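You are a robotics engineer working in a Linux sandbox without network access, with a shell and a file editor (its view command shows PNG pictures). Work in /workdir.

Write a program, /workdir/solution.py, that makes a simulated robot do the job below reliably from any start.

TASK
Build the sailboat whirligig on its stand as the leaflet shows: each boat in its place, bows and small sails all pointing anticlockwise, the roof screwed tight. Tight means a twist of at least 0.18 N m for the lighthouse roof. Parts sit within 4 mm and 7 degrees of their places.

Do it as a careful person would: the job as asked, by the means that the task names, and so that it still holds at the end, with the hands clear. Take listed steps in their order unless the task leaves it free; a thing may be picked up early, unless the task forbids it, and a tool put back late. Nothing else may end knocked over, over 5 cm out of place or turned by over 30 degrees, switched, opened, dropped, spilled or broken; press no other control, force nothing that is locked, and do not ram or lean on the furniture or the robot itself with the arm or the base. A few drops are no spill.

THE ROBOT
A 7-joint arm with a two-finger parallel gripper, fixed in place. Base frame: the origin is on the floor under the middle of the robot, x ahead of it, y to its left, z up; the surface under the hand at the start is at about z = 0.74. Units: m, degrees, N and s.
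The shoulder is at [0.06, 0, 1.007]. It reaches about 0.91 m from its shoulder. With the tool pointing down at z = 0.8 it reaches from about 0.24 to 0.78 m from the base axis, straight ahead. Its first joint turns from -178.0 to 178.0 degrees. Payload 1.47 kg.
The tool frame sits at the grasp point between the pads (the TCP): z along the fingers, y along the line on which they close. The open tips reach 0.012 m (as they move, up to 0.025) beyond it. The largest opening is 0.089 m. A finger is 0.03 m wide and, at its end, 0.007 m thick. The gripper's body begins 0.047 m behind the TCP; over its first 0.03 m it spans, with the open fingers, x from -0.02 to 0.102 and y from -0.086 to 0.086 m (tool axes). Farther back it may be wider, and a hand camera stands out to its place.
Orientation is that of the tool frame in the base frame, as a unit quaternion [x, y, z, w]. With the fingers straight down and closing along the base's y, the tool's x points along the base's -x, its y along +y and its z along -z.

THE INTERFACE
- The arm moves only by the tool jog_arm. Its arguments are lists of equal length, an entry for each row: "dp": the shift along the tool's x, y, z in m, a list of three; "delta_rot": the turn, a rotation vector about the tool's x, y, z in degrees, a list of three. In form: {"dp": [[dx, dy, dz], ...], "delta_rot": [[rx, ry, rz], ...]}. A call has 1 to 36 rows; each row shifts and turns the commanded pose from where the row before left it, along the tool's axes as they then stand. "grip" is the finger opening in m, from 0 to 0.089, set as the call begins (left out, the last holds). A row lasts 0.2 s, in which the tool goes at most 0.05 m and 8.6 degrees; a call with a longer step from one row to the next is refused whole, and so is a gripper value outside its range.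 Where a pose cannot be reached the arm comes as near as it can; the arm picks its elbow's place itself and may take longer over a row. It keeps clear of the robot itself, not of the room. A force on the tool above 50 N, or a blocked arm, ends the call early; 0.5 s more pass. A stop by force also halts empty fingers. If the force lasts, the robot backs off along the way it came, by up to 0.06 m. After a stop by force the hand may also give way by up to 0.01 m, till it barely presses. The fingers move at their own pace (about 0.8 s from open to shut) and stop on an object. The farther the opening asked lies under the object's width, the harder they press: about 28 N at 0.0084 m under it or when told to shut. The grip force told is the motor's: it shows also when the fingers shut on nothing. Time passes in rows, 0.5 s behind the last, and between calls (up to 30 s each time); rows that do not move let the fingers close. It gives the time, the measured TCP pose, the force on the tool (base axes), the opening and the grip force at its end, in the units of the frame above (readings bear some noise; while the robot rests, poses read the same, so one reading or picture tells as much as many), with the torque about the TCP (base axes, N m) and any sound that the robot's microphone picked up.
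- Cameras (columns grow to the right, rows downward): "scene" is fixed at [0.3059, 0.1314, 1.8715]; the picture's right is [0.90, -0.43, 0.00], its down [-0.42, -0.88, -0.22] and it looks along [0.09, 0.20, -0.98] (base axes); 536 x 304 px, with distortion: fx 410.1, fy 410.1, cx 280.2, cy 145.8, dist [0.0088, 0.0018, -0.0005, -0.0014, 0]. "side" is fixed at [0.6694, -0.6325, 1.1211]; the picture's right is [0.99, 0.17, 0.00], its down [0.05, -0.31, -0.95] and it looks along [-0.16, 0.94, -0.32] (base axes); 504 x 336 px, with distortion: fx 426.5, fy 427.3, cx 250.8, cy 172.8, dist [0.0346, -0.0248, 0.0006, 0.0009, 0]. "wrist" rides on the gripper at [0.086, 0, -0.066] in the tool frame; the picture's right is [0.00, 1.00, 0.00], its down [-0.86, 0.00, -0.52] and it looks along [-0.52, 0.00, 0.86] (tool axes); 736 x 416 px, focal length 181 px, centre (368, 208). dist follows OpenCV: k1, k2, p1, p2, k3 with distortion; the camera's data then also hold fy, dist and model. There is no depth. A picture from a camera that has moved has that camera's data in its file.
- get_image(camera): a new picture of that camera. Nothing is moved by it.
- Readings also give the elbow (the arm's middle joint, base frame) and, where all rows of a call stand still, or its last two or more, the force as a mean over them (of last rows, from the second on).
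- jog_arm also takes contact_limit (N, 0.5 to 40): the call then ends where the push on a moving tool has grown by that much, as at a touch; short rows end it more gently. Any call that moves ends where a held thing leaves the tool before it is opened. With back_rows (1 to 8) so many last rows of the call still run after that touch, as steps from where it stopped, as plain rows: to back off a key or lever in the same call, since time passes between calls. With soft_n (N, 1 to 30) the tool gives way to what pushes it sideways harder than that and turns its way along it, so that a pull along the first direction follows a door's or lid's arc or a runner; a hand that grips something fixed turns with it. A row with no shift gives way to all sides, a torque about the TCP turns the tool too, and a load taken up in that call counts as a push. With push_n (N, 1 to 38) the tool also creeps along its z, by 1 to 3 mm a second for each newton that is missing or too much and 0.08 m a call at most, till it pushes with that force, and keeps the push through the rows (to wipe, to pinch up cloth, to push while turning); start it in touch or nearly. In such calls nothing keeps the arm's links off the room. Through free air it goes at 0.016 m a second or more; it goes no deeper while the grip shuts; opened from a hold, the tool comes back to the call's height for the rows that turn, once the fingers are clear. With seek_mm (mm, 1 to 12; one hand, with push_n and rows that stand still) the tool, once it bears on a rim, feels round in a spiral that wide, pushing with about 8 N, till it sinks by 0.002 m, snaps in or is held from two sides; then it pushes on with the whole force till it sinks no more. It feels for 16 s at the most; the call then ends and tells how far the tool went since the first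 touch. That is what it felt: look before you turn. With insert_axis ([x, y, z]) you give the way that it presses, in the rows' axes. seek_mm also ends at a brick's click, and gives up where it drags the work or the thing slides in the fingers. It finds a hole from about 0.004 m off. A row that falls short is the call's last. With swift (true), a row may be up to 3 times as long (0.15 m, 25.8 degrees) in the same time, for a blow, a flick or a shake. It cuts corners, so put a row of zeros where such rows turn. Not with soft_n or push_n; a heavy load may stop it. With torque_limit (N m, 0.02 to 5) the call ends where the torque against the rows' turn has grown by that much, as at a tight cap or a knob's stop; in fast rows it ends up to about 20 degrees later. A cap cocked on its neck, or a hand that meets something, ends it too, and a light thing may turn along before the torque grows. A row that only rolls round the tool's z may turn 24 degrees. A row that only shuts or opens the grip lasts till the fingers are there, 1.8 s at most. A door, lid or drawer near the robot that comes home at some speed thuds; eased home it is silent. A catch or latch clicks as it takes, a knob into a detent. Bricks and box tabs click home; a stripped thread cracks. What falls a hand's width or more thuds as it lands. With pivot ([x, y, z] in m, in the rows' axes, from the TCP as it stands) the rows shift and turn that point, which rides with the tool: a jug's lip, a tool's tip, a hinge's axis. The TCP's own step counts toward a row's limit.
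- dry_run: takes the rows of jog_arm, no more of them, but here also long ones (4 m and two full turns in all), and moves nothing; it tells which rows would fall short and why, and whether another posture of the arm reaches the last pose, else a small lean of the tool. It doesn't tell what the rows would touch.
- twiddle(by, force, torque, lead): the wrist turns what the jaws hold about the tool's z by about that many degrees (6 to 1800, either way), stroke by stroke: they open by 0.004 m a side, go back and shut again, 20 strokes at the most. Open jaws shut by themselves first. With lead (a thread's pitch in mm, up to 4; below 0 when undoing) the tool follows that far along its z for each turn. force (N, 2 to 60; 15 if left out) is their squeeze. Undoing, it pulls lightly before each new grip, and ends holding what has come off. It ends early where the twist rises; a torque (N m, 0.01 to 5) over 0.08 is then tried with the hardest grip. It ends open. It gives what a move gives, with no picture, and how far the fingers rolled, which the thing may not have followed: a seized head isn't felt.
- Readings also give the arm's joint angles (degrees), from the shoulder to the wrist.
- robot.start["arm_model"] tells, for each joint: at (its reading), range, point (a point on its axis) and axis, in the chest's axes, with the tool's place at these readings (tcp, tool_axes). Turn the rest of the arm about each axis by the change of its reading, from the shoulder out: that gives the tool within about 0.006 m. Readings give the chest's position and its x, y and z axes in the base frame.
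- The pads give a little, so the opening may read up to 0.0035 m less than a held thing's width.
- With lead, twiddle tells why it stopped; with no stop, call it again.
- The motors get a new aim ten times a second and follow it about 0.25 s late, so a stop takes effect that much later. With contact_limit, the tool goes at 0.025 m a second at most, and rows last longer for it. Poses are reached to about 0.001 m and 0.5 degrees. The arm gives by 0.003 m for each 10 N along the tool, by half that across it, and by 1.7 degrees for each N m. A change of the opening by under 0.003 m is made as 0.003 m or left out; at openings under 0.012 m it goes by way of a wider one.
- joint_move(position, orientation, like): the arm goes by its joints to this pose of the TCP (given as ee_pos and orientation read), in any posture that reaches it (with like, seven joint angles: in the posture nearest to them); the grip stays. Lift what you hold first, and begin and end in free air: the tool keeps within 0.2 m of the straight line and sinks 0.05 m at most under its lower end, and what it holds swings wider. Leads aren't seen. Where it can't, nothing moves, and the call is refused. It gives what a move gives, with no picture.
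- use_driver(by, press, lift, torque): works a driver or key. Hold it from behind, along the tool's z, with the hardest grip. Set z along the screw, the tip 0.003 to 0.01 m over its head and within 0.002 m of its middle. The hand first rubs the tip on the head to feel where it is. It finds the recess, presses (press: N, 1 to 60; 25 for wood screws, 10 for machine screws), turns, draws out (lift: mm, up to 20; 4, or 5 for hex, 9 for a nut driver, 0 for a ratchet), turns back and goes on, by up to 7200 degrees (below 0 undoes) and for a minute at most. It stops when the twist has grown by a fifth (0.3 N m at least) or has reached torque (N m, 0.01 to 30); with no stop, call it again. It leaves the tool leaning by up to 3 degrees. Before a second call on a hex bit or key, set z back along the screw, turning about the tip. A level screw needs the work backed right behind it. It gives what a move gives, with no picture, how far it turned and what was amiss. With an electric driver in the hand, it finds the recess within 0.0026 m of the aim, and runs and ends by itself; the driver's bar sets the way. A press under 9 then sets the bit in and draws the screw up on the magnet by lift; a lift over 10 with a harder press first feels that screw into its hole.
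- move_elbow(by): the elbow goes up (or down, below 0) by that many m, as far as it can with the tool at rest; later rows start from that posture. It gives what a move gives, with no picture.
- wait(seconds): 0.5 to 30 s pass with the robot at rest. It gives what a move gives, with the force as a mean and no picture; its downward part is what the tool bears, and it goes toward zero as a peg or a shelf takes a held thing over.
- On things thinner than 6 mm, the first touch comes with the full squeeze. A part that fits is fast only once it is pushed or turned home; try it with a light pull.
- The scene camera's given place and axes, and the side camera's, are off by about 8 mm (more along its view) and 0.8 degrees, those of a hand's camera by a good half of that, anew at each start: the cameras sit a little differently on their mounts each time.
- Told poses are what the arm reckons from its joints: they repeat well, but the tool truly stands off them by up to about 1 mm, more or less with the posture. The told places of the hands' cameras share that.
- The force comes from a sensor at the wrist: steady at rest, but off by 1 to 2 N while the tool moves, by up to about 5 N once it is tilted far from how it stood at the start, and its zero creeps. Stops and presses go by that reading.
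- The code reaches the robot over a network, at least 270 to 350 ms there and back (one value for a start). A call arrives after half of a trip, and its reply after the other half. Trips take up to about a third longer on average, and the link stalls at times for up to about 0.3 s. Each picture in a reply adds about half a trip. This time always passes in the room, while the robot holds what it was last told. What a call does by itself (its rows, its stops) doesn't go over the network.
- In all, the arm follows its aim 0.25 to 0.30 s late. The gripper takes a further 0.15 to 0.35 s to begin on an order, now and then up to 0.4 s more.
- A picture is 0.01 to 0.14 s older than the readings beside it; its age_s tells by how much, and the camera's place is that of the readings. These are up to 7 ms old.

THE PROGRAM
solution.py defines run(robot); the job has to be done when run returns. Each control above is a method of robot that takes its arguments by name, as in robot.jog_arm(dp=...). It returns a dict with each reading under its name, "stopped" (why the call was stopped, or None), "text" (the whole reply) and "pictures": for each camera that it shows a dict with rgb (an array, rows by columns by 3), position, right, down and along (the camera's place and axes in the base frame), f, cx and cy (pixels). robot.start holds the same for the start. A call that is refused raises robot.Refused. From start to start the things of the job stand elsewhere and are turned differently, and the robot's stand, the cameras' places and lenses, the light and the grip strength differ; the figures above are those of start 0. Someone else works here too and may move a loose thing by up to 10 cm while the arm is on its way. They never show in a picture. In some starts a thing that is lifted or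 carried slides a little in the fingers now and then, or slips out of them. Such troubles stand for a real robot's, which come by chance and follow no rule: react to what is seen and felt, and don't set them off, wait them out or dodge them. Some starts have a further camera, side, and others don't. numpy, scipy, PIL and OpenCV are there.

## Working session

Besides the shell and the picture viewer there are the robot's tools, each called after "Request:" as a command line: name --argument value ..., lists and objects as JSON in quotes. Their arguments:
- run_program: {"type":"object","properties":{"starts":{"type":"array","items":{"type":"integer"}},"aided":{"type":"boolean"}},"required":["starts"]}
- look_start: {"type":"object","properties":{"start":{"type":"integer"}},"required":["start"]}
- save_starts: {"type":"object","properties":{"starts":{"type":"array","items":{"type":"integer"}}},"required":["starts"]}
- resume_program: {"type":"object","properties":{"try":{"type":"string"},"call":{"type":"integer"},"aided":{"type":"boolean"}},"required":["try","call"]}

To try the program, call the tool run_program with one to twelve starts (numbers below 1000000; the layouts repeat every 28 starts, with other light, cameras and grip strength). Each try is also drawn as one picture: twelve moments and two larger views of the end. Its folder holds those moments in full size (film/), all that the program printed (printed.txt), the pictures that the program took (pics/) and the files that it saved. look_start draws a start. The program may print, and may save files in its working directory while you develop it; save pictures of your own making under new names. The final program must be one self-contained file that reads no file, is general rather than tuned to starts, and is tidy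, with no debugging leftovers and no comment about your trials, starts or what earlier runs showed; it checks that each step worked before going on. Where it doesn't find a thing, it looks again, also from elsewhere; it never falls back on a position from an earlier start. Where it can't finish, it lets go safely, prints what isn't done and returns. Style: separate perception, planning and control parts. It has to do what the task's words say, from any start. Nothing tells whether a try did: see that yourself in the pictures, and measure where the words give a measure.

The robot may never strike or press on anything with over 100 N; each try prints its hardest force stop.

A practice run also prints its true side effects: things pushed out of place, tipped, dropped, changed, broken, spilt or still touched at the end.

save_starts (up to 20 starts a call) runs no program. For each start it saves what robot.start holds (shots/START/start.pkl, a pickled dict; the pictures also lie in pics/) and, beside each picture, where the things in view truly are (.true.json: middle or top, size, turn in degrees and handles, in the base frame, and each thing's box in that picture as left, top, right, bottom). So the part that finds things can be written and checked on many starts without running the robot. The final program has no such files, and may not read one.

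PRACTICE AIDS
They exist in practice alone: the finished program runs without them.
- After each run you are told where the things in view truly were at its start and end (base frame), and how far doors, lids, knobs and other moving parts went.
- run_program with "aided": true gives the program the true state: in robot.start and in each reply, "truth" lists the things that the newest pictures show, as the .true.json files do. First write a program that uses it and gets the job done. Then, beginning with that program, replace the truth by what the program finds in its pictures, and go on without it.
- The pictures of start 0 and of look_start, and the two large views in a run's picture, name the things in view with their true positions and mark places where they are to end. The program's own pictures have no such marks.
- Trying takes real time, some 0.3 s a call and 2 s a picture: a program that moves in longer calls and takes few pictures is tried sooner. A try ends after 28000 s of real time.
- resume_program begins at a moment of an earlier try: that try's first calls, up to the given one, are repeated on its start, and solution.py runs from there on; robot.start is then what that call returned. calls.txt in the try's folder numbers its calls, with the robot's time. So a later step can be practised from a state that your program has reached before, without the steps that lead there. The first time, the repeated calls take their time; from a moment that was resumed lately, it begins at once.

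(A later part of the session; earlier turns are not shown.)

```bash
cd /workdir && wc -l src/*.py && cat src/00_head.py src/10_models.py src/15_kinds.py
```

```text
  118 src/00_head.py
  240 src/10_models.py
   88 src/15_kinds.py
  217 src/20_fit.py
  363 src/30_find.py
   61 src/40_kin.py
  313 src/45_plan.py
  112 src/50_arm.py
  364 src/60_job.py
 1876 total
"""Builds the sailboat whirligig.

The file has five parts: geometry, models of the kit and of the hand, perception,
planning, control, and at the end the job itself. Lengths are in metres, angles in
degrees, and poses are 4 x 4 matrices in the robot's base frame unless noted.
"""
from collections import Counter
from contextlib import suppress
from dataclasses import dataclass
from functools import cached_property, lru_cache
from itertools import product

import cv2
import numpy as np
from scipy.optimize import linear_sum_assignment
from scipy.spatial import ConvexHull
from scipy.spatial.distance import cdist
from scipy.spatial.transform import Rotation

MM = 0.001
TABLE_Z = 0.74
SHOULDER = np.array([0.06, 0.0, 1.007])
UP = np.array([0.0, 0.0, 1.0])


class Trouble(Exception):
    """A step did not work; the message says what was seen or felt."""


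# ======================================================================================
# Geometry
# ======================================================================================

def make_pose(rotation, position):
    pose = np.eye(4)
    pose[:3, :3], pose[:3, 3] = rotation, position
    return pose


def shift(x=0.0, y=0.0, z=0.0):
    return make_pose(np.eye(3), (x, y, z))


def turn(axis, degrees):
    i, j = {"x": (1, 2), "y": (2, 0), "z": (0, 1)}[axis]
    cos, sin = np.cos(np.radians(degrees)), np.sin(np.radians(degrees))
    pose = np.eye(4)
    pose[i, i], pose[i, j], pose[j, i], pose[j, j] = cos, -sin, sin, cos
    return pose


def twist(vector):
    """The pose for a rotation vector (radians) followed by a shift."""
    return make_pose(Rotation.from_rotvec(vector[:3]).as_matrix(), vector[3:])


def inverse(pose):
    return np.linalg.inv(pose)


def about(point, motion):
    """A motion carried out about a point instead of the origin."""
    return shift(*point) @ motion @ shift(*-np.asarray(point))


def apply(pose, points):
    return np.asarray(points) @ pose[:3, :3].T + pose[:3, 3]


def unit(vectors):
    return vectors / np.maximum(np.linalg.norm(vectors, axis=-1, keepdims=True), 1e-12)


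def wrap(degrees):
    return (degrees + 180.0) % 360.0 - 180.0


def heading(pose):
    return np.degrees(np.arctan2(pose[1, 0], pose[0, 0]))


def tilt_of(pose):
    return np.degrees(np.arccos(np.clip(pose[2, 2], -1.0, 1.0)))


def rotation_between(first, second):
    """The rotation vector (degrees, axes of first) that leads from first to second."""
    return Rotation.from_matrix(first[:3, :3].T @ second[:3, :3]).as_rotvec(degrees=True)


def has_moved(before, after, distance=6 * MM, angle=5):
    return (np.linalg.norm(before[:3, 3] - after[:3, 3]) > distance
            or np.linalg.norm(rotation_between(before, after)) > angle)


def gap(first, second):
    """Distance between the origins of two poses, seen from above."""
    return np.linalg.norm(first[:2, 3] - second[:2, 3])


def bearing(point):
    return np.degrees(np.arctan2(point[1] - SHOULDER[1], point[0] - SHOULDER[0]))


def radius(point):
    return np.hypot(point[0] - SHOULDER[0], point[1] - SHOULDER[1])


def polar(direction, distance, z):
    """A pose at a bearing and distance from the shoulder, its x axis pointing outward."""
    return shift(*SHOULDER[:2], z) @ turn("z", direction) @ shift(distance)


def upright(x, y, z, yaw=0.0):
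    return shift(x, y, z) @ turn("z", yaw)


FINGERS_DOWN = turn("x", 180)


# ======================================================================================
# Models of the kit and of the hand (dimensions in millimetres)
# ======================================================================================

class Shape:
    """A rigid thing: the edges a camera sees, convex solids, and points on its surface."""

    def __init__(self):
        self.points = np.zeros((0, 3))
        self.tangents = np.zeros((0, 3))
        self.weights = np.zeros(0)
        self.cones = []
        self.solids = []
        self.corners = []

    def _add(self, points, tangents, weight):
        self.points = np.vstack([self.points, points * MM])
        self.tangents = np.vstack([self.tangents, tangents])
        self.weights = np.append(self.weights, np.full(len(points), weight))

    def line(self, corners, weight=1.0, spacing=3.0):
        corners = np.array(corners, float)
        for start, end in zip(corners, corners[1:]):
            count = max(1, round(np.linalg.norm(end - start) / spacing))
            along = (np.arange(count)[:, None] + 1.0) / (count + 1)
            self._add(start + along * (end - start), np.tile(unit(end - start), (count, 1)), weight)
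        return self

    def loop(self, outline, z, weight=1.0, spacing=3.0):
        return self.line([(x, y, z) for x, y in outline + outline[:1]], weight, spacing)

    def ring(self, r, z, x=0.0, weight=1.0):
        angle = np.linspace(0, 2 * np.pi, int(np.clip(2 * r, 16, 80)), endpoint=False)
        cos, sin, zero = np.cos(angle), np.sin(angle), 0 * angle
        self._add(np.c_[x + r * cos, r * sin, z + zero], np.c_[-sin, cos, zero], weight)
        return self

    def solid(self, corners):
        corners = np.array(corners, float) * MM
        planes = np.unique(ConvexHull(corners).equations.round(7), axis=0)
        self.solids.append(planes)
        self.corners.append(corners)
        return self

    def prism(self, outline, bottom, top):
        return self.solid([(x, y, z) for x, y in outline for z in (bottom, top)])

    def cone(self, r0, z0, r1, z1, x=0.0, weight=1.0):
        """A truncated cone; its outline in a picture depends on where the camera is."""
        self.cones.append((np.array([x, 0, z0]) * MM, np.array([r0, r1, z1 - z0]) * MM, weight))
        angle = np.linspace(0, 2 * np.pi, 24 if r0 > 6 else 8, endpoint=False)
        return self.solid([(x + r * np.cos(a), r * np.sin(a), z)
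                           for r, z in ((r0, z0), (r1, z1)) for a in angle])

    def join(self, other, pose):
        """Adds another shape, which stands upright at a pose."""
        self._add(apply(pose, other.points) / MM, other.tangents @ pose[:3, :3].T, other.weights)
        self.cones += [(apply(pose, foot), sizes, weight) for foot, sizes, weight in other.cones]
        self.solids += [planes @ inverse(pose) for planes in other.solids]
        self.corners += [apply(pose, corners) for corners in other.corners]

    @cached_property
    def boxes(self):
        """The low and the high corner of a box round each solid."""
        return np.array([(corners.min(0), corners.max(0)) for corners in self.corners])

    @cached_property
    def middle(self):
        return (self.boxes[:, 0].min(0) + self.boxes[:, 1].max(0)) / 2

    @cached_property
    def extent(self):
        return np.linalg.norm(np.vstack(self.corners) - self.middle, axis=1).max()

    @cached_property
    def skin(self):
        """Points on the surface, some millimetres apart."""
        points, spacing = list(self.corners), max(5 * MM, self.extent / 20)
        for planes, (low, high) in zip(self.solids, self.boxes):
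            counts = np.ceil((high - low) / spacing).astype(int) + 1
            grid = np.stack(np.meshgrid(*map(np.linspace, low, high, counts)), -1).reshape(-1, 3)
            depth = (grid @ planes[:, :3].T + planes[:, 3]).max(1)
            points.append(grid[(depth < 0.3 * MM) & (depth > -0.8 * spacing)])
        return np.vstack(points)

    def bottom(self, pose):
        """The height of the shape's lowest point at a pose."""
        return apply(pose, np.vstack(self.corners))[:, 2].min()

    def distance(self, pose, points, far=0.04):
        """About how far the nearest of the points lies from the shape at a pose; far at most."""
        local = apply(inverse(pose), points)
        local = local[np.linalg.norm(local - self.middle, axis=1) < self.extent + far]
        return min((local @ planes[:, :3].T + planes[:, 3]).max(1).min(initial=far) for planes in self.solids)

    def edges_from(self, eye):
        """Edge points, their directions and weights, for a camera at eye (own frame)."""
        found = [(self.points, self.tangents, self.weights)]
        for foot, (r0, r1, height), weight in self.cones:
            x, y, z = eye - foot
            cosine = (r0 + (r1 - r0) * z / height) / max(np.hypot(x, y), 1e-6)
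            if abs(cosine) > 0.97:
                continue
            count = int(np.clip(height / (3 * MM), 2, 24))
            along = (np.arange(count)[:, None] + 0.5) / count
            for side in (-1, 1):
                angle = np.arctan2(y, x) + side * np.arccos(cosine)
                out = np.array([np.cos(angle), np.sin(angle), 0.0])
                low, high = foot + r0 * out, foot + r1 * out + height * UP
                found.append((low + along * (high - low), np.tile(unit(high - low), (count, 1)),
                              np.full(count, weight)))
        return [np.concatenate(column) for column in zip(*found)]

    def hides(self, points, eye, margin):
        """Which points (own frame) lie behind this shape, grown by margin, seen from eye."""
        hidden = np.zeros(len(points), bool)
        if np.all(np.linalg.norm(np.cross(unit(points - eye), self.middle - eye), axis=1)
                  > self.extent + margin):
            return hidden
        for planes in self.solids:
            outside = points @ planes[:, :3].T + planes[:, 3] - margin
            rate = (eye - points) @ planes[:, :3].T
            crossing = -outside / np.where(np.abs(rate) < 1e-12, 1e-12, rate)
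            enter = np.where(rate < 0, crossing, 0.0).max(1)
            leave = np.where(rate >= 0, crossing, 1.0).min(1)
            hidden |= np.maximum(enter, 0.0) < np.minimum(leave, 1.0)
        return hidden


def rectangle(x0, x1, half_width):
    return [(x0, -half_width), (x1, -half_width), (x1, half_width), (x0, half_width)]


def circle(r):
    return [(r * np.cos(a), r * np.sin(a)) for a in np.linspace(0, 2 * np.pi, 32, endpoint=False)]


HULL_OUTLINE = [(-45, -12.5), (-21, -18), (15, -18), (44, -12), (67.5, 0),
                (44, 12), (15, 18), (-21, 18), (-45, 12.5)]
SAIL_PANELS = [([(-11.7, 0), (11.7, 0), (11.7, 14), (-11.7, 14)], 2.5),    # tab
               ([(-16, 14), (16, 14), (16, 22), (-16, 22)], 2.5),          # shoulder
               ([(-3.5, 22), (3.5, 22), (3.5, 128), (-3.5, 128)], 2.5),    # mast
               ([(-60, 24), (-3.5, 22), (-3.5, 114.5)], 2.0),              # mainsail
               ([(3.5, 22), (36, 24), (3.5, 92.5)], 2.0),                  # small sail
               ([(-3.5, 116), (-3.5, 127), (-22.5, 121.5)], 1.5)]          # flag
SLOT_PLACES = (-105, -35, 35, 105)


def drilled_cone(foot, top, height):
    shape = Shape().cone(foot, 0, top, height).ring(top, height).ring(4.5, height, weight=2)
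    return shape.ring(foot, 0, weight=0.3)


def roof_shape():
    shape = Shape().cone(20, 0, 20, 10).cone(20, 10, 3, 28).cone(5, 32, 2.5, 39)
    return shape.ring(20, 10).ring(20, 0, weight=0.3).ring(2.5, 39).ring(5, 32, weight=0.5)


def stand_shape():
    shape = Shape().cone(65, 0, 65, 12, weight=0.3).cone(20, 12, 20, 40, weight=0.3)
    shape.cone(4, 40, 4, 186).ring(3, 188, weight=2)
    return shape.ring(65, 12, weight=0.5).ring(20, 40)


def arm_shape(notch_on_top):
    shape = Shape()
    for end in (-1, 1):
        shape.prism(rectangle(14.5 * end, 140 * end, 14), 0, 18)
        shape.line([(14.5 * end, -14, 18), (140 * end, -14, 18), (140 * end, 14, 18),
                    (14.5 * end, 14, 18)], spacing=4)
        shape.cone(4, 18, 4, 33, x=122 * end).ring(4, 33, x=122 * end)
        if notch_on_top:
            shape.line([(14.5 * end, -14, 18), (14.5 * end, 14, 18)], weight=0.5)
        shape.line([(-14.5, 14 * end, 9 if notch_on_top else 18),
                    (14.5, 14 * end, 9 if notch_on_top else 18)])
    bottom, top = (0, 9) if notch_on_top else (9, 18)
    return shape.prism(rectangle(-14.5, 14.5, 14), bottom, top).ring(4.5, top, weight=2)


def hull_shape():
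    shape = Shape().prism(HULL_OUTLINE, 0, 24).loop(HULL_OUTLINE, 24, weight=0.6)
    return shape.ring(5, 24, weight=2).loop(rectangle(13.8, 38.2, 3.2), 24, weight=2, spacing=2)


def sail_shape():
    shape = Shape()
    for outline, half_thickness in SAIL_PANELS:
        shape.solid([(x, y, z) for x, z in outline for y in (-half_thickness, half_thickness)])
        for y in (-half_thickness, half_thickness):
            shape.line([(x, y, z) for x, z in outline + outline[:1]], spacing=4)
        for x, z in outline:
            shape.line([(x, -half_thickness, z), (x, half_thickness, z)], spacing=1.2)
    return shape


def rack_shape():
    shape = Shape().prism(rectangle(-130, 130, 30), 0, 20).loop(rectangle(-130, 130, 30), 20, spacing=5)
    for x in SLOT_PLACES:
        shape.loop(rectangle(x - 3.1, x + 3.1, 12.2), 20, weight=0.5)
    return shape


def leaflet_shape():
    face = [(0, -210, 2), (0, 210, 2), (150, 210, 265), (150, -210, 265)]
    shape = Shape().solid(face + [(x, y, 0) for x in (0, 190) for y in (-210, 210)])
    return shape.line(face + face[:1], spacing=10)


def fingertip(opening):
    """How far the tips reach beyond the TCP: the fingers ride on a linkage."""
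    return -0.0299 + np.sqrt(0.055 ** 2 - (opening / 2 - 0.009) ** 2)


def hand_boxes(opening):
    """The hand as boxes (low and high corner, tool frame); the first two are the tips."""
    half, tip = opening / 2 / MM, fingertip(opening) / MM
    boxes = []
    for x, thick, z0, z1 in ((15, 7, tip - 17, tip), (16, 11, tip - 38, tip - 17),
                             (16, 19, tip - 52, tip - 38), (16, 36, tip - 70, tip - 52)):
        boxes += [((-x, half, z0), (x, half + thick, z1)), ((-x, -half - thick, z0), (x, -half, z1))]
    knuckle = min(half + 56, 87)
    boxes += [((-12, -knuckle, -100), (12, knuckle, tip - 62)),
              ((-28, -54, -75), (28, 54, -47)),
              ((-39, -54, -175), (39, 54, -75)),
              ((-63, -22, -120), (-30, 22, -78)),
              ((70, -18, -100), (108, 18, -58)),
              ((30, -8, -130), (80, 8, -85)),
              ((-50, -50, -290), (50, 50, -175))]
    return np.array(boxes) * MM


@lru_cache(maxsize=None)
def hand_shape(opening_mm):
    """The fingers and the palm, which hide things from the hand camera."""
    shape = Shape()
    for low, high in hand_boxes(opening_mm * MM)[:10]:
        shape.solid(list(product(*zip(low / MM, high / MM))))
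    return shape


@dataclass(frozen=True, eq=False)
class Grip:
    """A way to pinch a part: the jaws close along axis onto point, and their tips reach depth past it.

    A makeshift grip leaves the part's pose in the hand in doubt, and serves only to shift it.
    """
    point: np.ndarray
    axis: np.ndarray
    width: float
    depth: float
    cost: float
    makeshift: bool


@dataclass(frozen=True, eq=False)
class Kind:
    """A sort of thing.

    symmetry is the turn about its z axis that leaves it alike (0: any turn), and slant is
    how far the hand may lean when it fits the part.
    """
    name: str
    shape: Shape
    colour: str
    symmetry: int = 360
    grips: tuple = ()
    slant: float = 0.0


@dataclass(frozen=True, eq=False)
class Joint:
    """Where a part sits on the thing that bears it, and how far it slides down to get there."""
    kind: Kind
    base: Kind
    offset: np.ndarray
    depth: float


def pinch(x, z, width, depth, axis=(0, 1, 0), cost=0.0, makeshift=False):
    return Grip(np.array([x, 0, z]) * MM, np.array(axis), width * MM, depth * MM, cost, makeshift)


def askew(z, width, depth):
    """Grips with the hand leaning sideways, for a part that lies crosswise at the end of the reach."""
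    return [pinch(0, z, width, depth, turn("x", roll)[:3, 1], abs(roll) / 3, True) for roll in (10, -10, 18, -18)]


def round_part(name, shape, colour, grip, slant=10):
    return Kind(name, shape, colour, 0, (grip,), slant)


def on_rod(kind, height, yaw=0):
    return Joint(kind, STAND, upright(0, 0, height * MM, yaw), (188 - height) * MM)


def on_peg(kind, arm, end):
    return Joint(kind, arm, turn("z", end) @ shift(122 * MM, 0, 13 * MM) @ turn("z", 90), 15 * MM)


ARM_GRIPS = (pinch(0, 9, 28, 7), *askew(9, 28, 7), pinch(25, 9, 18, 7, UP, makeshift=True),
             pinch(35, 9, 28, 7, cost=3, makeshift=True), pinch(80, 9, 28, 7, cost=9, makeshift=True))
HULL_GRIPS = (pinch(0, 14, 36, 6), *askew(14, 36, 6), pinch(0, 12, 24, 6, UP, makeshift=True))
SAIL_GRIPS = (pinch(0, 82, 5, 6), pinch(0, 94, 5, 6, cost=1), pinch(-9.5, 121.5, 26, 8.5, (1, 0, 0), cost=6))

STAND = Kind("stand", stand_shape(), "black", 0)
RACK = Kind("rack", rack_shape(), "wood", 180)
LEAFLET = Kind("leaflet", leaflet_shape(), "print")
BRASS_DISC = round_part("brass disc", drilled_cone(28, 28, 8), "brass", pinch(0, 5, 56, 2))
TEAL_ARM = Kind("teal arm", arm_shape(True), "teal", 180, ARM_GRIPS, 10)
WHITE_ARM = Kind("white arm", arm_shape(False), "white", 180, ARM_GRIPS, 10)
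WHITE_TOWER = round_part("white tower piece", drilled_cone(26, 22, 45), "white", pinch(0, 34, 46.5, 6))
BLACK_TOWER = round_part("black tower piece", drilled_cone(22, 17, 35), "black", pinch(0, 24, 39, 6))
GALLERY = round_part("gallery disc", drilled_cone(27, 27, 9), "sea green", pinch(0, 5, 54, 3))
LANTERN = round_part("lantern bead", drilled_cone(15, 15, 22), "yellow", pinch(0, 11, 30, 6))
ROOF = round_part("roof", roof_shape(), "red", pinch(0, 5, 40, 3), slant=0)
HULLS = [Kind(colour + " hull", hull_shape(), colour, 360, HULL_GRIPS, 35)
         for colour in ("red", "blue", "orange", "green")]
SAIL = Kind("sail", sail_shape(), "canvas", 360, SAIL_GRIPS, 48)

RACK_JOINTS = [Joint(SAIL, RACK, shift(x * MM, 0, 6 * MM) @ turn("z", 90), 14 * MM) for x in SLOT_PLACES]
ROD_JOINTS = [on_rod(BRASS_DISC, 40), on_rod(TEAL_ARM, 48), on_rod(WHITE_ARM, 48, 90), on_rod(WHITE_TOWER, 66),
              on_rod(BLACK_TOWER, 111), on_rod(GALLERY, 146), on_rod(LANTERN, 155), on_rod(ROOF, 182)]
HULL_JOINTS = [on_peg(HULLS[0], TEAL_ARM, 0), on_peg(HULLS[1], WHITE_ARM, 0),
               on_peg(HULLS[2], TEAL_ARM, 180), on_peg(HULLS[3], WHITE_ARM, 180)]
SAIL_JOINTS = [Joint(SAIL, hull, shift(26 * MM, 0, 10 * MM), 14 * MM) for hull in HULLS]
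LEAFLET_JOINTS = ROD_JOINTS + HULL_JOINTS + SAIL_JOINTS
```

```bash
cd /workdir && cat src/20_fit.py
```

```text
# ======================================================================================
# Perception
# ======================================================================================

CAMERA_MOUNT = shift(0.0865, 0, -0.067) @ turn("y", -31.16) @ turn("z", 90)

# How far a fit may turn a body (degrees) and shift it (mm) about and along x, y and z.
ON_TABLE = (0, 0, 5, 8, 8, 0)
ON_SEAT = (0, 0, 2, 1.5, 1.5, 0)
IN_HAND = (0, 5, 0, 4, 0.5, 4)

# Hue range (degrees), then the saturations and brightnesses (table = 1) at which a match
# is nil and full.
COLOURS = {
    "table": (None, (0.16, 0.08), (0.4, 0.6)),
    "white": (None, (0.33, 0.25), (1.1, 2.1)),
    "canvas": (None, (0.45, 0.35), (1.1, 1.8)),
    "black": (None, (9, 8), (0.95, 0.35)),
    "red": ((-12, 16), (0.25, 0.35), (0.3, 0.5)),
    "orange": ((20, 45), (0.24, 0.32), (0.8, 1.1)),
    "wood": ((18, 45), (0.11, 0.19), (0.8, 1.1)),
    "brass": ((24, 56), (0.1, 0.18), (0.6, 0.8)),
    "yellow": ((35, 62), (0.12, 0.2), (0.7, 1.0)),
    "green": ((95, 128), (0.09, 0.17), (0.25, 0.45)),
    "sea green": ((127, 160), (0.07, 0.15), (0.25, 0.45)),
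    "teal": ((163, 198), (0.14, 0.22), (0.25, 0.45)),
    "blue": ((205, 236), (0.2, 0.3), (0.25, 0.45)),
}


@dataclass(eq=False)
class Body:
    """A thing and its pose (in the tool frame while it is held).

    joint is where it sits, if it isn't loose, and checked tells that it was seen to be home there.
    """
    kind: Kind
    pose: np.ndarray
    held: bool = False
    joint: Joint = None
    checked: bool = False

    @property
    def shape(self):
        return self.kind.shape

    @property
    def middle(self):
        return apply(self.pose, self.shape.middle)

    def pose_in(self, view):
        return view.tool @ self.pose if self.held else self.pose


class HandCamera:
    """How the camera truly sits, relative to its told pose, and how it shows the table's grey."""

    def __init__(self):
        self.error = np.zeros(6)
        self.correction = np.eye(4)
        self.grey = np.full(3, 110, np.float32)


def ramp(values, nil, full):
    return np.clip((values - nil) / (full - nil), 0, 1)


class View:
    """One picture of the hand camera."""

    def __init__(self, picture, camera, opening):
        axes = np.column_stack([picture["right"], picture["down"], picture["along"]])
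        self.told = make_pose(Rotation.from_matrix(axes).as_matrix(), picture["position"])
        self.tool = self.told @ inverse(CAMERA_MOUNT)
        self.camera, self.hand = camera, hand_shape(round(opening / MM))
        self.focal = picture["f"]
        self.centre = np.array([picture["cx"], picture["cy"]]) - 0.5
        self.image = cv2.GaussianBlur(np.asarray(picture["rgb"], np.float32), (0, 0), 0.6)
        self.size = np.array(self.image.shape[1::-1])

    @property
    def pose(self):
        return self.told @ self.camera.correction

    def project(self, points):
        local = apply(inverse(self.pose), points)
        return self.centre + self.focal * local[..., :2] / np.maximum(local[..., 2:], 1e-3)

    def sample(self, pixels, image):
        return cv2.remap(image, np.asarray(pixels, np.float32), None, cv2.INTER_LINEAR)

    @cached_property
    def tints(self):
        return cv2.split(cv2.cvtColor(self.image / self.camera.grey, cv2.COLOR_RGB2HSV))

    def likeness(self, colour):
        """For each pixel, how well it matches one of the COLOURS (or print), from 0 to 1."""
        if colour == "print":
            shade = np.log(self.image.mean(2) + 8)
            return ramp(cv2.GaussianBlur(abs(shade - cv2.GaussianBlur(shade, (0, 0), 2)), (0, 0), 2), 0.02, 0.04)
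        hues, saturations, brightnesses = COLOURS[colour]
        hue, saturation, brightness = self.tints
        match = ramp(saturation, *saturations) * ramp(brightness, *brightnesses)
        if hues:
            match *= ramp(abs(wrap(hue - sum(hues) / 2)) - (hues[1] - hues[0]) / 2, 4, -4)
        return match

    def silhouette(self, shape, pose, grow=0):
        """The pixels that a shape covers, grown (or shrunk) by some pixels."""
        mask = np.zeros(self.image.shape[:2], np.uint8)
        for corners in shape.corners:
            if apply(inverse(self.pose) @ pose, corners)[:, 2].max() > 0.02:
                pixels = np.clip(self.project(apply(pose, corners)), -5e4, 5e4)
                cv2.fillConvexPoly(mask, cv2.convexHull((8 * pixels).round().astype(np.int32)), 1, shift=3)
        kernel = np.ones((2 * abs(grow) + 1,) * 2, np.uint8)
        return (cv2.dilate if grow > 0 else cv2.erode)(mask, kernel) > 0

    @cached_property
    def hand_pixels(self):
        return self.silhouette(self.hand, self.tool, 5)

    @cached_property
    def steepness(self):
        """For each pixel, the cosine between its ray and the plumb line."""
        pixels = np.dstack(np.meshgrid(*map(np.arange, self.size)))
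        rays = unit(np.dstack([pixels - self.centre, np.full(pixels.shape[:2], self.focal)]))
        return np.maximum(-rays @ self.told[2, :3], 0).astype(np.float32)

    def free_of(self, others):
        """The pixels that show neither the hand nor any of the others."""
        covered = self.hand_pixels.copy()
        for body in others:
            covered |= self.silhouette(body.shape, body.pose_in(self), 1)
        return ~covered

    def sees(self, points, others=()):
        """Which points are in the picture and hidden neither by the hand nor by others."""
        pixels, eye = self.project(points), self.pose[:3, 3]
        seen = ((pixels > 4) & (pixels < self.size - 5)).all(-1)
        for shape, pose in [(self.hand, self.tool)] + [(b.shape, b.pose_in(self)) for b in others]:
            back = inverse(pose)
            seen[seen] = ~shape.hides(apply(back, points[seen]), apply(back, eye), 1.2 * MM)
        return seen

    def edges_of(self, body, others=()):
        """The visible edge points of a body: places, pixels, pixel normals and weights."""
        pose = body.pose_in(self)
        eye = apply(inverse(pose), self.pose[:3, 3])
        points, tangents, weights = body.shape.edges_from(eye)
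        seen = ~body.shape.hides(points, eye, -0.25 * MM)
        points, tangents = apply(pose, points), tangents @ pose[:3, :3].T
        seen[seen] = self.sees(points[seen], [b for b in others if b is not body])
        points, pixels = points[seen], self.project(points[seen])
        along = unit(self.project(points + 0.5 * MM * tangents[seen]) - pixels)
        return points, pixels, along[:, ::-1] * (1, -1), weights[seen]

    def find_edges(self, pixels, normals, reach):
        """For each pixel, the offset along its normal to the likeliest edge, and how distinct that is."""
        steps = np.arange(-reach - 2.0, reach + 2.01, 0.5)
        profile = self.sample(pixels[:, None] + steps[:, None] * normals[:, None], self.image)
        slope = np.linalg.norm(profile[:, 2:] - profile[:, :-2], axis=2)
        before, middle, after = slope[:, :-2], slope[:, 1:-1], slope[:, 2:]
        merit = np.sqrt(middle) * np.exp(-0.5 * (steps[2:-2] / (0.6 * reach)) ** 2)
        merit *= (middle >= before) & (middle > after)
        pick = np.arange(len(pixels)), merit.argmax(1)
        bend = np.minimum(before[pick] - 2 * middle[pick] + after[pick], -1e-6)
        offset = steps[2:-2][pick[1]] + np.clip(0.25 * (before[pick] - after[pick]) / bend, -0.5, 0.5)
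        return offset, np.clip((middle[pick] - 2.0) / 10.0, 0.0, 1.0) * (merit[pick] > 0)


def fit(bodies, views, others=(), play=ON_TABLE, reaches=(4, 3, 2, 1.5, 1.5), calibrate=False):
    """Moves the bodies (and the camera's mount) until their edges lie on those in the views."""
    camera, everything = views[0].camera, list(bodies) + [b for b in others if b not in bodies]
    play = np.tile(np.r_[np.radians(play[:3]), np.array(play[3:]) * MM], len(bodies))
    play = np.r_[play, np.r_[np.radians([0.8] * 3), [6 * MM] * 3] * calibrate]
    free, moved = play > 0, np.r_[np.zeros(6 * len(bodies)), camera.error]
    for reach in reaches:
        rows, offsets, weights = [np.zeros((0, len(play)))], [np.zeros(0)], [np.zeros(0)]
        for view, (index, body) in product(views, enumerate(bodies)):
            points, pixels, normals, weight = view.edges_of(body, everything)
            if len(points) < 5:
                continue
            offset, distinct = view.find_edges(pixels, normals, reach)
            local = apply(inverse(view.pose), points)
            pull = np.c_[normals, -(normals * local[:, :2]).sum(1) / local[:, 2]] * view.focal / local[:, 2:]
            frame = (view.tool if body.held else np.eye(4)) @ shift(*body.middle)
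            own_pull = pull @ view.pose[:3, :3].T @ frame[:3, :3]
            row = np.zeros((len(points), len(play)))
            row[:, 6 * index:6 * index + 6] = np.c_[np.cross(apply(inverse(frame), points), own_pull), own_pull]
            row[:, -6:] = -np.c_[np.cross(local, pull), pull]
            rows.append(row)
            offsets.append(offset)
            weights.append(weight * distinct)
        rows, offsets, weights = np.vstack(rows)[:, free], np.concatenate(offsets), np.concatenate(weights)
        step, stiffness = np.zeros(len(play)), 1 / play[free] ** 2
        for scale in (0.6, 0.4, 0.3, 0.3):
            trust = weights / (1 + ((offsets - rows @ step[free]) / (scale * reach)) ** 2) ** 2
            step[free] = np.linalg.solve(rows.T * trust @ rows + np.diag(stiffness),
                                         rows.T @ (trust * offsets) - stiffness * moved[free])
        moved += step
        camera.error, camera.correction = moved[-6:].copy(), twist(moved[-6:])
        for index, body in enumerate(bodies):
            body.pose = about(body.middle, twist(step[6 * index:6 * index + 6])) @ body.pose


def support(body, views, others=()):
    """The share of a body's visible edges that the views bear out (0 if too few are visible)."""
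    agreed = total = 0.0
    for view in views:
        points, pixels, normals, weight = view.edges_of(body, others)
        if len(points) >= 5:
            offset, distinct = view.find_edges(pixels, normals, 1.5)
            agreed += (weight * distinct * np.exp(-0.5 * (offset / 0.8) ** 2)).sum()
            total += weight.sum()
    return agreed / max(total, 15.0)
```

```bash
cd /workdir && cat src/30_find.py
```

```text
def colour_match(body, views, others=()):
    """How much more of its colour the views show within a body's outline than round it."""
    sums, others = np.zeros(4), [other for other in others if other is not body]
    for view in views:
        free, likeness = view.free_of(others), view.likeness(body.kind.colour)
        inside, near, wide = (view.silhouette(body.shape, body.pose_in(view), grow) & free for grow in (0, 2, 5))
        sums += likeness[inside].sum(), inside.sum(), likeness[wide & ~near].sum(), (wide & ~near).sum()
    return sums[0] / max(sums[1], 30) - 0.6 * sums[2] / max(sums[3], 30)


def evidence(body, views, others=()):
    """How well edges and colour bear a body out: about 0.7 where it is, 0.3 where it isn't."""
    return (support(body, views, others) + colour_match(body, views, others)) / 2


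def nearest_views(views, body, count=3):
    """The views that show most of a body's edges from closest by."""
    def merit(view):
        return len(view.edges_of(body)[0]) / np.linalg.norm(view.pose[:3, 3] - body.middle) ** 2
    return sorted(views, key=merit, reverse=True)[:count]


class Map:
    """A square of the table seen from above, pieced together from several views."""

    def __init__(self, views, others, centre, half_side, cell=3 * MM):
        steps = np.arange(-half_side, half_side, cell)
        self.places = np.stack(np.meshgrid(centre[0] + steps, centre[1] + steps), -1)
        self.cell, self.views = cell, []
        for view in views:
            weight = view.free_of(others) * view.steepness ** 5 / (view.pose[2, 3] - TABLE_Z) ** 2
            self.views.append((view, np.float32(weight[..., None])))

    def blend(self, height, layers_of):
        """Lays image layers onto the plane at a height; the last layer tells what was seen at all."""
        plane = shift(*self.places[0, 0], TABLE_Z + height) @ np.diag([self.cell, self.cell, 1, 1])
        total = 0.0
        for view, weight in self.views:
            lens = np.array([[view.focal, 0, view.centre[0]], [0, view.focal, view.centre[1]], [0, 0, 1]])
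            homography = lens @ (inverse(view.pose) @ plane)[:3, [0, 1, 3]]
            total = total + cv2.warpPerspective(np.dstack([layers_of(view) * weight, weight]), homography,
                                                self.places.shape[:2], flags=cv2.WARP_INVERSE_MAP + cv2.INTER_LINEAR)
        return total / (total[..., -1:] + 1e-3)

    def colours(self, height, *names):
        return self.blend(height, lambda view: np.dstack([view.likeness(name) for name in names]))

    def stamp(self, solids, pose, half_side):
        """Which cells of a square round the origin the solids cover, seen from above."""
        half = int(half_side / self.cell)
        covered = np.zeros((2 * half + 1,) * 2, np.uint8)
        for corners in solids:
            cells = half + apply(pose, corners)[:, :2] / self.cell
            cv2.fillConvexPoly(covered, cv2.convexHull((8 * cells).round().astype(np.int32)), 1, shift=3)
        return covered

    def matches(self, colour, height, template, yaws, count):
        """The best poses for a template, which gives for a yaw the cells within and round a thing."""
        own, table, _ = cv2.split(self.colours(height, colour, "table"))
        best, best_yaw = np.full(own.shape, -1.0), np.zeros(own.shape)
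        for yaw in yaws:
            score = sum(cv2.filter2D(layer, -1, np.float32(cells / cells.sum()), borderType=cv2.BORDER_CONSTANT)
                        for layer, cells in zip((own, 0.7 * (table - own)), template(yaw)))
            best_yaw[score > best], best = yaw, np.maximum(score, best)
        for _ in range(count):
            index = np.unravel_index(best.argmax(), best.shape)
            if best[index] > 0.75:
                yield best[index], upright(*self.places[index], TABLE_Z, best_yaw[index])
            best[np.linalg.norm(self.places - self.places[index], axis=2) < 0.02] = -1

    def likely_poses(self, kind, rest):
        """Where a thing may lie in one of its rest poses."""
        rest = shift(*-apply(rest, kind.shape.middle)[:2]) @ rest
        base = max(kind.shape.corners, key=lambda corners: np.ptp(apply(rest, corners)[:, :2], axis=0).prod())

        def template(yaw):
            inside = self.stamp(kind.shape.corners, turn("z", yaw) @ rest, kind.shape.extent + 0.02)
            away = cv2.distanceTransform(1 - inside, cv2.DIST_L2, 3) * self.cell
            return inside, (away > 3.5 * MM) & (away < 13 * MM)

        span = kind.symmetry if abs(rest[2, 2]) > 0.99 else 360
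        yaws = np.arange(0, span, np.clip(0.6 / kind.shape.extent, 4, 15)) if span else [0.0]
        height = apply(rest, base)[:, 2].max() * (0.3 if kind.colour == "black" else 0.7)   # black tops shine
        for score, place in self.matches(kind.colour, height, template, yaws, 4):
            for yaw in (0, 180) if span == 360 else (0,):
                yield score, place @ turn("z", yaw) @ rest

    def leaflet_poses(self):
        """Where the leaflet may stand: a strip of print with the table before and beside it."""
        def strip(yaw, x0, x1, y0, y1):
            return self.stamp([np.array(list(product((x0, x1), (y0, y1), [0]))) * MM], turn("z", yaw), 0.27)

        def template(yaw):
            sides = strip(yaw, -30, 30, 225, 255) + strip(yaw, -30, 30, -255, -225)
            return strip(yaw, -8, 60, -215, 215), strip(yaw, -32, -14, -215, 215) + 3 * sides

        return self.matches("print", 0.0, template, np.arange(-90, 120, 3), 5)


def table_grey(views):
    """The colour that the views show most often before the robot: that of the table."""
    layers = Map(views, [], (0.5, 0.05), 0.45, 6 * MM).blend(0, lambda view: view.image)
    colours = np.log(layers[layers[..., 3] > 0.9, :3] + 1)
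    grey = np.median(colours, axis=0)
    for _ in range(10):
        weights = np.exp(-0.5 * (((colours - grey).mean(1) / 0.2) ** 2 + ((colours - grey).std(1) / 0.03) ** 2))
        grey = weights @ colours / weights.sum()
    return np.exp(grey).astype(np.float32)


def best_fit(body, starts, views, others=(), play=ON_TABLE, reaches=(4, 3, 2, 1.5)):
    """Fits a body from several starting poses and leaves it at the best; gives its support."""
    best = -1.0, body.pose
    for start in starts:
        body.pose = start
        fit([body], views, others, play, reaches)
        best = max(best, (support(body, views, others), body.pose), key=lambda item: item[0])
    body.pose = best[1]
    return best[0]


def ring_round(pose, distance):
    return [shift(*(turn("z", angle) @ shift(distance))[:3, 3]) @ pose for angle in range(0, 360, 60)]


def search(kind, views, others, centre, half_side):
    """Looks for a thing on the table round a point; gives the best match, or None."""
    area = Map(views, others, centre, half_side, np.clip(kind.shape.extent / 30, 3 * MM, 6 * MM))
    best = 0.0, None
    for score, pose in area.leaflet_poses() if kind is LEAFLET else area.likely_poses(kind, np.eye(4)):
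        body = Body(kind, pose)
        close = nearest_views(views, body)
        edges = best_fit(body, [pose], close, others, reaches=(6, 4, 3, 2, 1.5))
        if edges < 0.55 and kind.symmetry == 0:
            edges = best_fit(body, [body.pose] + ring_round(pose, 9 * MM), close, others)
        merit = score + 2 * edges + colour_match(body, close, others)
        if merit > max(best[0], 2.3):
            best = merit, body
    return best[1]


class Scene:
    """What is known to be where."""

    WORKSPACE = (0.45, 0.05), 0.8
    SEARCH_ORDER = [STAND, TEAL_ARM, *HULLS, RACK, WHITE_ARM, LEAFLET, BRASS_DISC, GALLERY, WHITE_TOWER,
                    ROOF, LANTERN, BLACK_TOWER]

    def __init__(self):
        self.bodies = []
        self.held_as_seen = None
        self.table = np.zeros((0, 2), np.float32)
        self.clutter = np.zeros((0, 3))

    def the(self, kind):
        return next((body for body in self.bodies if body.kind is kind), None)

    def at(self, joint):
        return next((body for body in self.bodies if body.joint is joint), None)

    def riders(self, base):
        """All that a thing bears."""
        borne = [body for body in self.bodies if body.joint and body.joint.base is base.kind]
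        return borne + [rider for body in borne for rider in self.riders(body)]

    def foundation(self, body):
        """The thing on the table that bears a body, or else the body itself."""
        return self.foundation(self.the(body.joint.base)) if body.joint else body

    def spare_sails(self):
        return [body for body in self.bodies if body.kind is SAIL and body.joint not in SAIL_JOINTS]

    @property
    def held(self):
        return next((body for body in self.bodies if body.held), None)

    def without(self, *bodies):
        return [body for body in self.bodies if body not in bodies]

    def seat(self, joint):
        return self.the(joint.base).pose @ joint.offset

    def seats(self, joint):
        """All poses in which a part sits rightly at a joint; the rack takes a sail either way round."""
        seat = self.seat(joint)
        return [seat, seat @ turn("z", 180)] if joint.base is RACK else twins(joint.kind, seat)

    def missing(self):
        lacking = [kind for kind in self.SEARCH_ORDER if not self.the(kind)]
        return lacking + [SAIL] * (len(HULLS) - sum(body.kind is SAIL for body in self.bodies))

    def take_stock(self, views):
        """Looks for everything that isn't known yet."""
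        for kind in self.missing():
            body = self.seated_part(kind, views) if kind is SAIL else search(kind, views, self.bodies, *self.WORKSPACE)
            if body:
                self.bodies.append(body)

    def seated_part(self, kind, views):
        """A part of a kind that is seen at a joint which isn't known to be taken, or None."""
        for joint in RACK_JOINTS + LEAFLET_JOINTS:
            base = self.the(joint.base)
            if joint.kind is kind and base and not self.at(joint) and (base.joint or not base.kind.grips):
                seats = self.seats(joint)[:2 if joint.base is RACK else 1]
                probes = [Body(kind, seat) for seat in seats]
                close = nearest_views(views, probes[0], 4)
                for probe in probes:
                    fit([probe], close, self.bodies, ON_SEAT)
                merits = [evidence(probe, close, self.bodies) for probe in probes]
                if max(merits) > 0.42:
                    return Body(kind, seats[np.argmax(merits)], joint=joint)
        return None

    def calibrate(self, close, wide):
        """Finds how the camera sits, from close views all round the stand; tells whether they agree."""
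        camera, stand, places = close[0].camera, self.the(STAND), []
        for view in close:
            best_fit(stand, [stand.pose] + ring_round(stand.pose, 9 * MM), [view], self.bodies, reaches=(6, 4, 3, 2, 1.5))
            places.append(stand.pose[:3, 3])
        stand.pose = upright(*np.mean(places, axis=0))
        camera.error[3:] += np.mean([(stand.pose[:3, 3] - place) @ view.pose[:3, :3]
                                     for view, place in zip(close, places)], axis=0)
        camera.correction = twist(camera.error)
        fit([stand], close, self.bodies, calibrate=True)
        for body in self.without(stand, *self.spare_sails()):
            self.sight(body, nearest_views(close + wide, body, 4))
        self.bodies = self.without(*self.spare_sails())
        self.take_stock(close + wide)
        near = [body for body in self.without(*self.spare_sails())
                if gap(body.pose, stand.pose) < 0.4 and body.kind not in (LEAFLET, RACK)]
        fit(near, close, self.bodies, reaches=(3, 2, 1.5, 1.5), calibrate=True)
        return min(support(stand, [view], self.bodies) for view in close) > 0.5

    def map_table(self, views):
        """Finds the table's outline, and what lies on it that is no part of the kit."""
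        area = Map(views, self.bodies, *self.WORKSPACE, 5 * MM)
        grey, printed, seen = cv2.split(area.colours(0.0, "table", "print"))
        known = np.zeros(seen.shape, np.uint8)
        for body in self.bodies:
            cells = (apply(body.pose, np.vstack(body.shape.corners))[:, :2] - area.places[0, 0]) / area.cell
            cv2.fillConvexPoly(known, cv2.convexHull(cells.round().astype(np.int32)), 1)
        bare = cv2.morphologyEx(np.uint8((grey > 0.6) & (printed < 0.5)), cv2.MORPH_OPEN, np.ones((5, 5)))
        labels = cv2.connectedComponents(bare)[1]
        top = labels == np.bincount(labels[labels > 0]).argmax()
        self.table = cv2.convexHull(area.places[top].astype(np.float32))[:, 0]
        odd = (grey < 0.5) & (seen > 0.9) & (cv2.dilate(known, np.ones((9, 9))) == 0)
        odd = cv2.morphologyEx(np.uint8(odd), cv2.MORPH_OPEN, np.ones((5, 5)))[::2, ::2] > 0
        self.clutter = np.array([(x, y, TABLE_Z + z) for x, y in area.places[::2, ::2][odd]
                                 if self.inland((x, y)) > 0.03 for z in (0.02, 0.05, 0.08)]).reshape(-1, 3)

    def inland(self, point):
        """How far a point lies within the table's edge."""
        return cv2.pointPolygonTest(self.table, (float(point[0]), float(point[1])), True)

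    def sight(self, body, views):
        """Finds a thing again near where it was, with all that it bears; tells whether it did."""
        if body.joint:
            self.sight(self.foundation(body), views)
            pose = self.sight_closely(body, views)
            body.pose = body.pose if pose is None else pose
            return pose is not None
        if self.riders(body) or body.kind is STAND:
            return self.sight_together([body] + self.riders(body), views)
        others = self.without(body)
        again = Body(body.kind, body.pose)
        fit([again], views, others, reaches=(6, 4, 3, 2, 1.5))
        found = [again, search(body.kind, views, others, body.middle, 0.13 + body.shape.extent)]
        merit, best = max(((evidence(match, views, others) + 0.03 * (match is again), match)
                           for match in found if match), key=lambda item: item[0])
        if merit > 0.45:
            body.pose = nearest_twin(best.kind, best.pose, body.pose)
        return merit > 0.45

    def sight_together(self, parts, views):
        """Finds things again that move as one with the first of them."""
        shape, before, others = Shape(), parts[0].pose, self.without(*parts)
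        for part in parts:
            shape.join(part.shape, inverse(before) @ part.pose)
        whole = Body(Kind("group", shape, parts[0].kind.colour), before)
        turns = any(part.kind.symmetry for part in parts)
        play = (0, 0, 5 * turns, 8, 8, 0)
        merit = best_fit(whole, [before], views, others, play)
        if merit < 0.75:
            starts = [whole.pose] + ring_round(before, 5 * MM) + ring_round(before, 11 * MM)
            starts += [before @ turn("z", yaw) for yaw in (-4, 4, -8, 8, -12, 12) if turns]
            merit = best_fit(whole, starts, views, others, play)
        seen = merit > 0.45
        if seen:
            for part in parts:
                part.pose = whole.pose @ inverse(before) @ part.pose
        return seen

    def sight_closely(self, body, views):
        """Where exactly one part of a group is, or None. The group itself is left rigid."""
        probe = Body(body.kind, body.pose)
        starts = [body.pose @ turn("z", yaw) for yaw in (0, -2, 2)] + ring_round(body.pose, 2.5 * MM)
        play = ON_SEAT if body.kind.symmetry else (0, 0, 0) + ON_SEAT[3:]
        merit = best_fit(probe, starts[:None if body.kind.symmetry else 1], views, self.without(body), play, (3, 2, 1.5, 1.5))
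        return probe.pose if merit > 0.45 else None

    def sight_seat(self, joint, views):
        """Where exactly a part is to sit, or None if what bears it isn't seen."""
        base = self.the(joint.base)
        self.sight(self.foundation(base), views)
        pose = self.sight_closely(base, views)
        return None if pose is None else pose @ joint.offset

    def sight_mounted(self, body, views):
        """How far above its seat a mounted part is seen to be, or None if it isn't seen there."""
        probe, others = Body(body.kind, body.pose), self.without(body)
        starts = [shift(z=rise * MM) @ body.pose for rise in (0, -5, 5, 10, 15)]
        best_fit(probe, starts, views, others, (1, 1, 2, 0.4, 0.4, 3))
        return probe.pose[2, 3] - body.pose[2, 3] if evidence(probe, views, others) > 0.4 else None

    def seize(self, body, view, hold):
        """Notes that the jaws have shut on a part, which centres it and squares it between them."""
        pose = inverse(view.tool) @ body.pose
        pinched = apply(hold, (0, 0, 0))
        meant = turn("y", rotation_between(inverse(pose), hold)[1]) @ inverse(hold)
        body.pose = shift(*(apply(pose, pinched) - apply(meant, pinched)) * (1, 0, 1)) @ meant
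        body.held, body.joint = True, None
        merit, self.held_as_seen = self.pose_in_hand([body.pose], view)
        return merit > 0.4

    def pose_in_hand(self, starts, view):
        """The support and the pose of the held part, if it is free to slide between the pads."""
        probe = Body(self.held.kind, starts[0], held=True)
        return best_fit(probe, starts, [view], self.without(self.held), IN_HAND, (3, 2, 1.5, 1.5)), probe.pose

    def sight_held(self, view):
        """Finds the held part's place between the pads closely; tells whether it is seen there.

        One view tells little about depth, so only the change since the jaws shut is trusted.
        """
        body, before = self.held, self.held_as_seen
        merit, pose = self.pose_in_hand([before], view)
        if merit < 0.75 or has_moved(before, pose, 2 * MM, 2):
            starts = [shift(x * MM, 0, z * MM) @ about((0, 0, 0.015), turn("y", angle)) @ before
                      for x, z, angle in product((0, -4, 4), (0, 4, 8, 12), (0, -10, 10))]
            merit, pose = max((merit + 0.05, pose), self.pose_in_hand(starts, view), key=lambda item: item[0])
        if has_moved(before, pose, 2 * MM, 2):
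            body.pose, self.held_as_seen = pose @ inverse(before) @ body.pose, pose
        fit([body], [view], self.bodies, (0, 0, 0, 3, 1, 0), reaches=(3, 2, 1.5))
        return merit > 0.4

    def forget_loose_parts(self):
        self.bodies = [body for body in self.bodies if body.joint or body.held or not body.kind.grips]


def twins(kind, pose, step=15):
    """The poses in which a thing looks the same."""
    return [pose @ turn("z", yaw) for yaw in range(0, 360, kind.symmetry or step)]


def lookalikes(body):
    """The poses in which a body looks the same and has the same side up."""
    return twins(body.kind, body.pose) if abs(body.pose[2, 2]) > 0.999 else [body.pose]


def nearest_twin(kind, pose, model):
    return min(twins(kind, pose, 1), key=lambda twin: -np.trace(twin[:3, :3].T @ model[:3, :3]))
```

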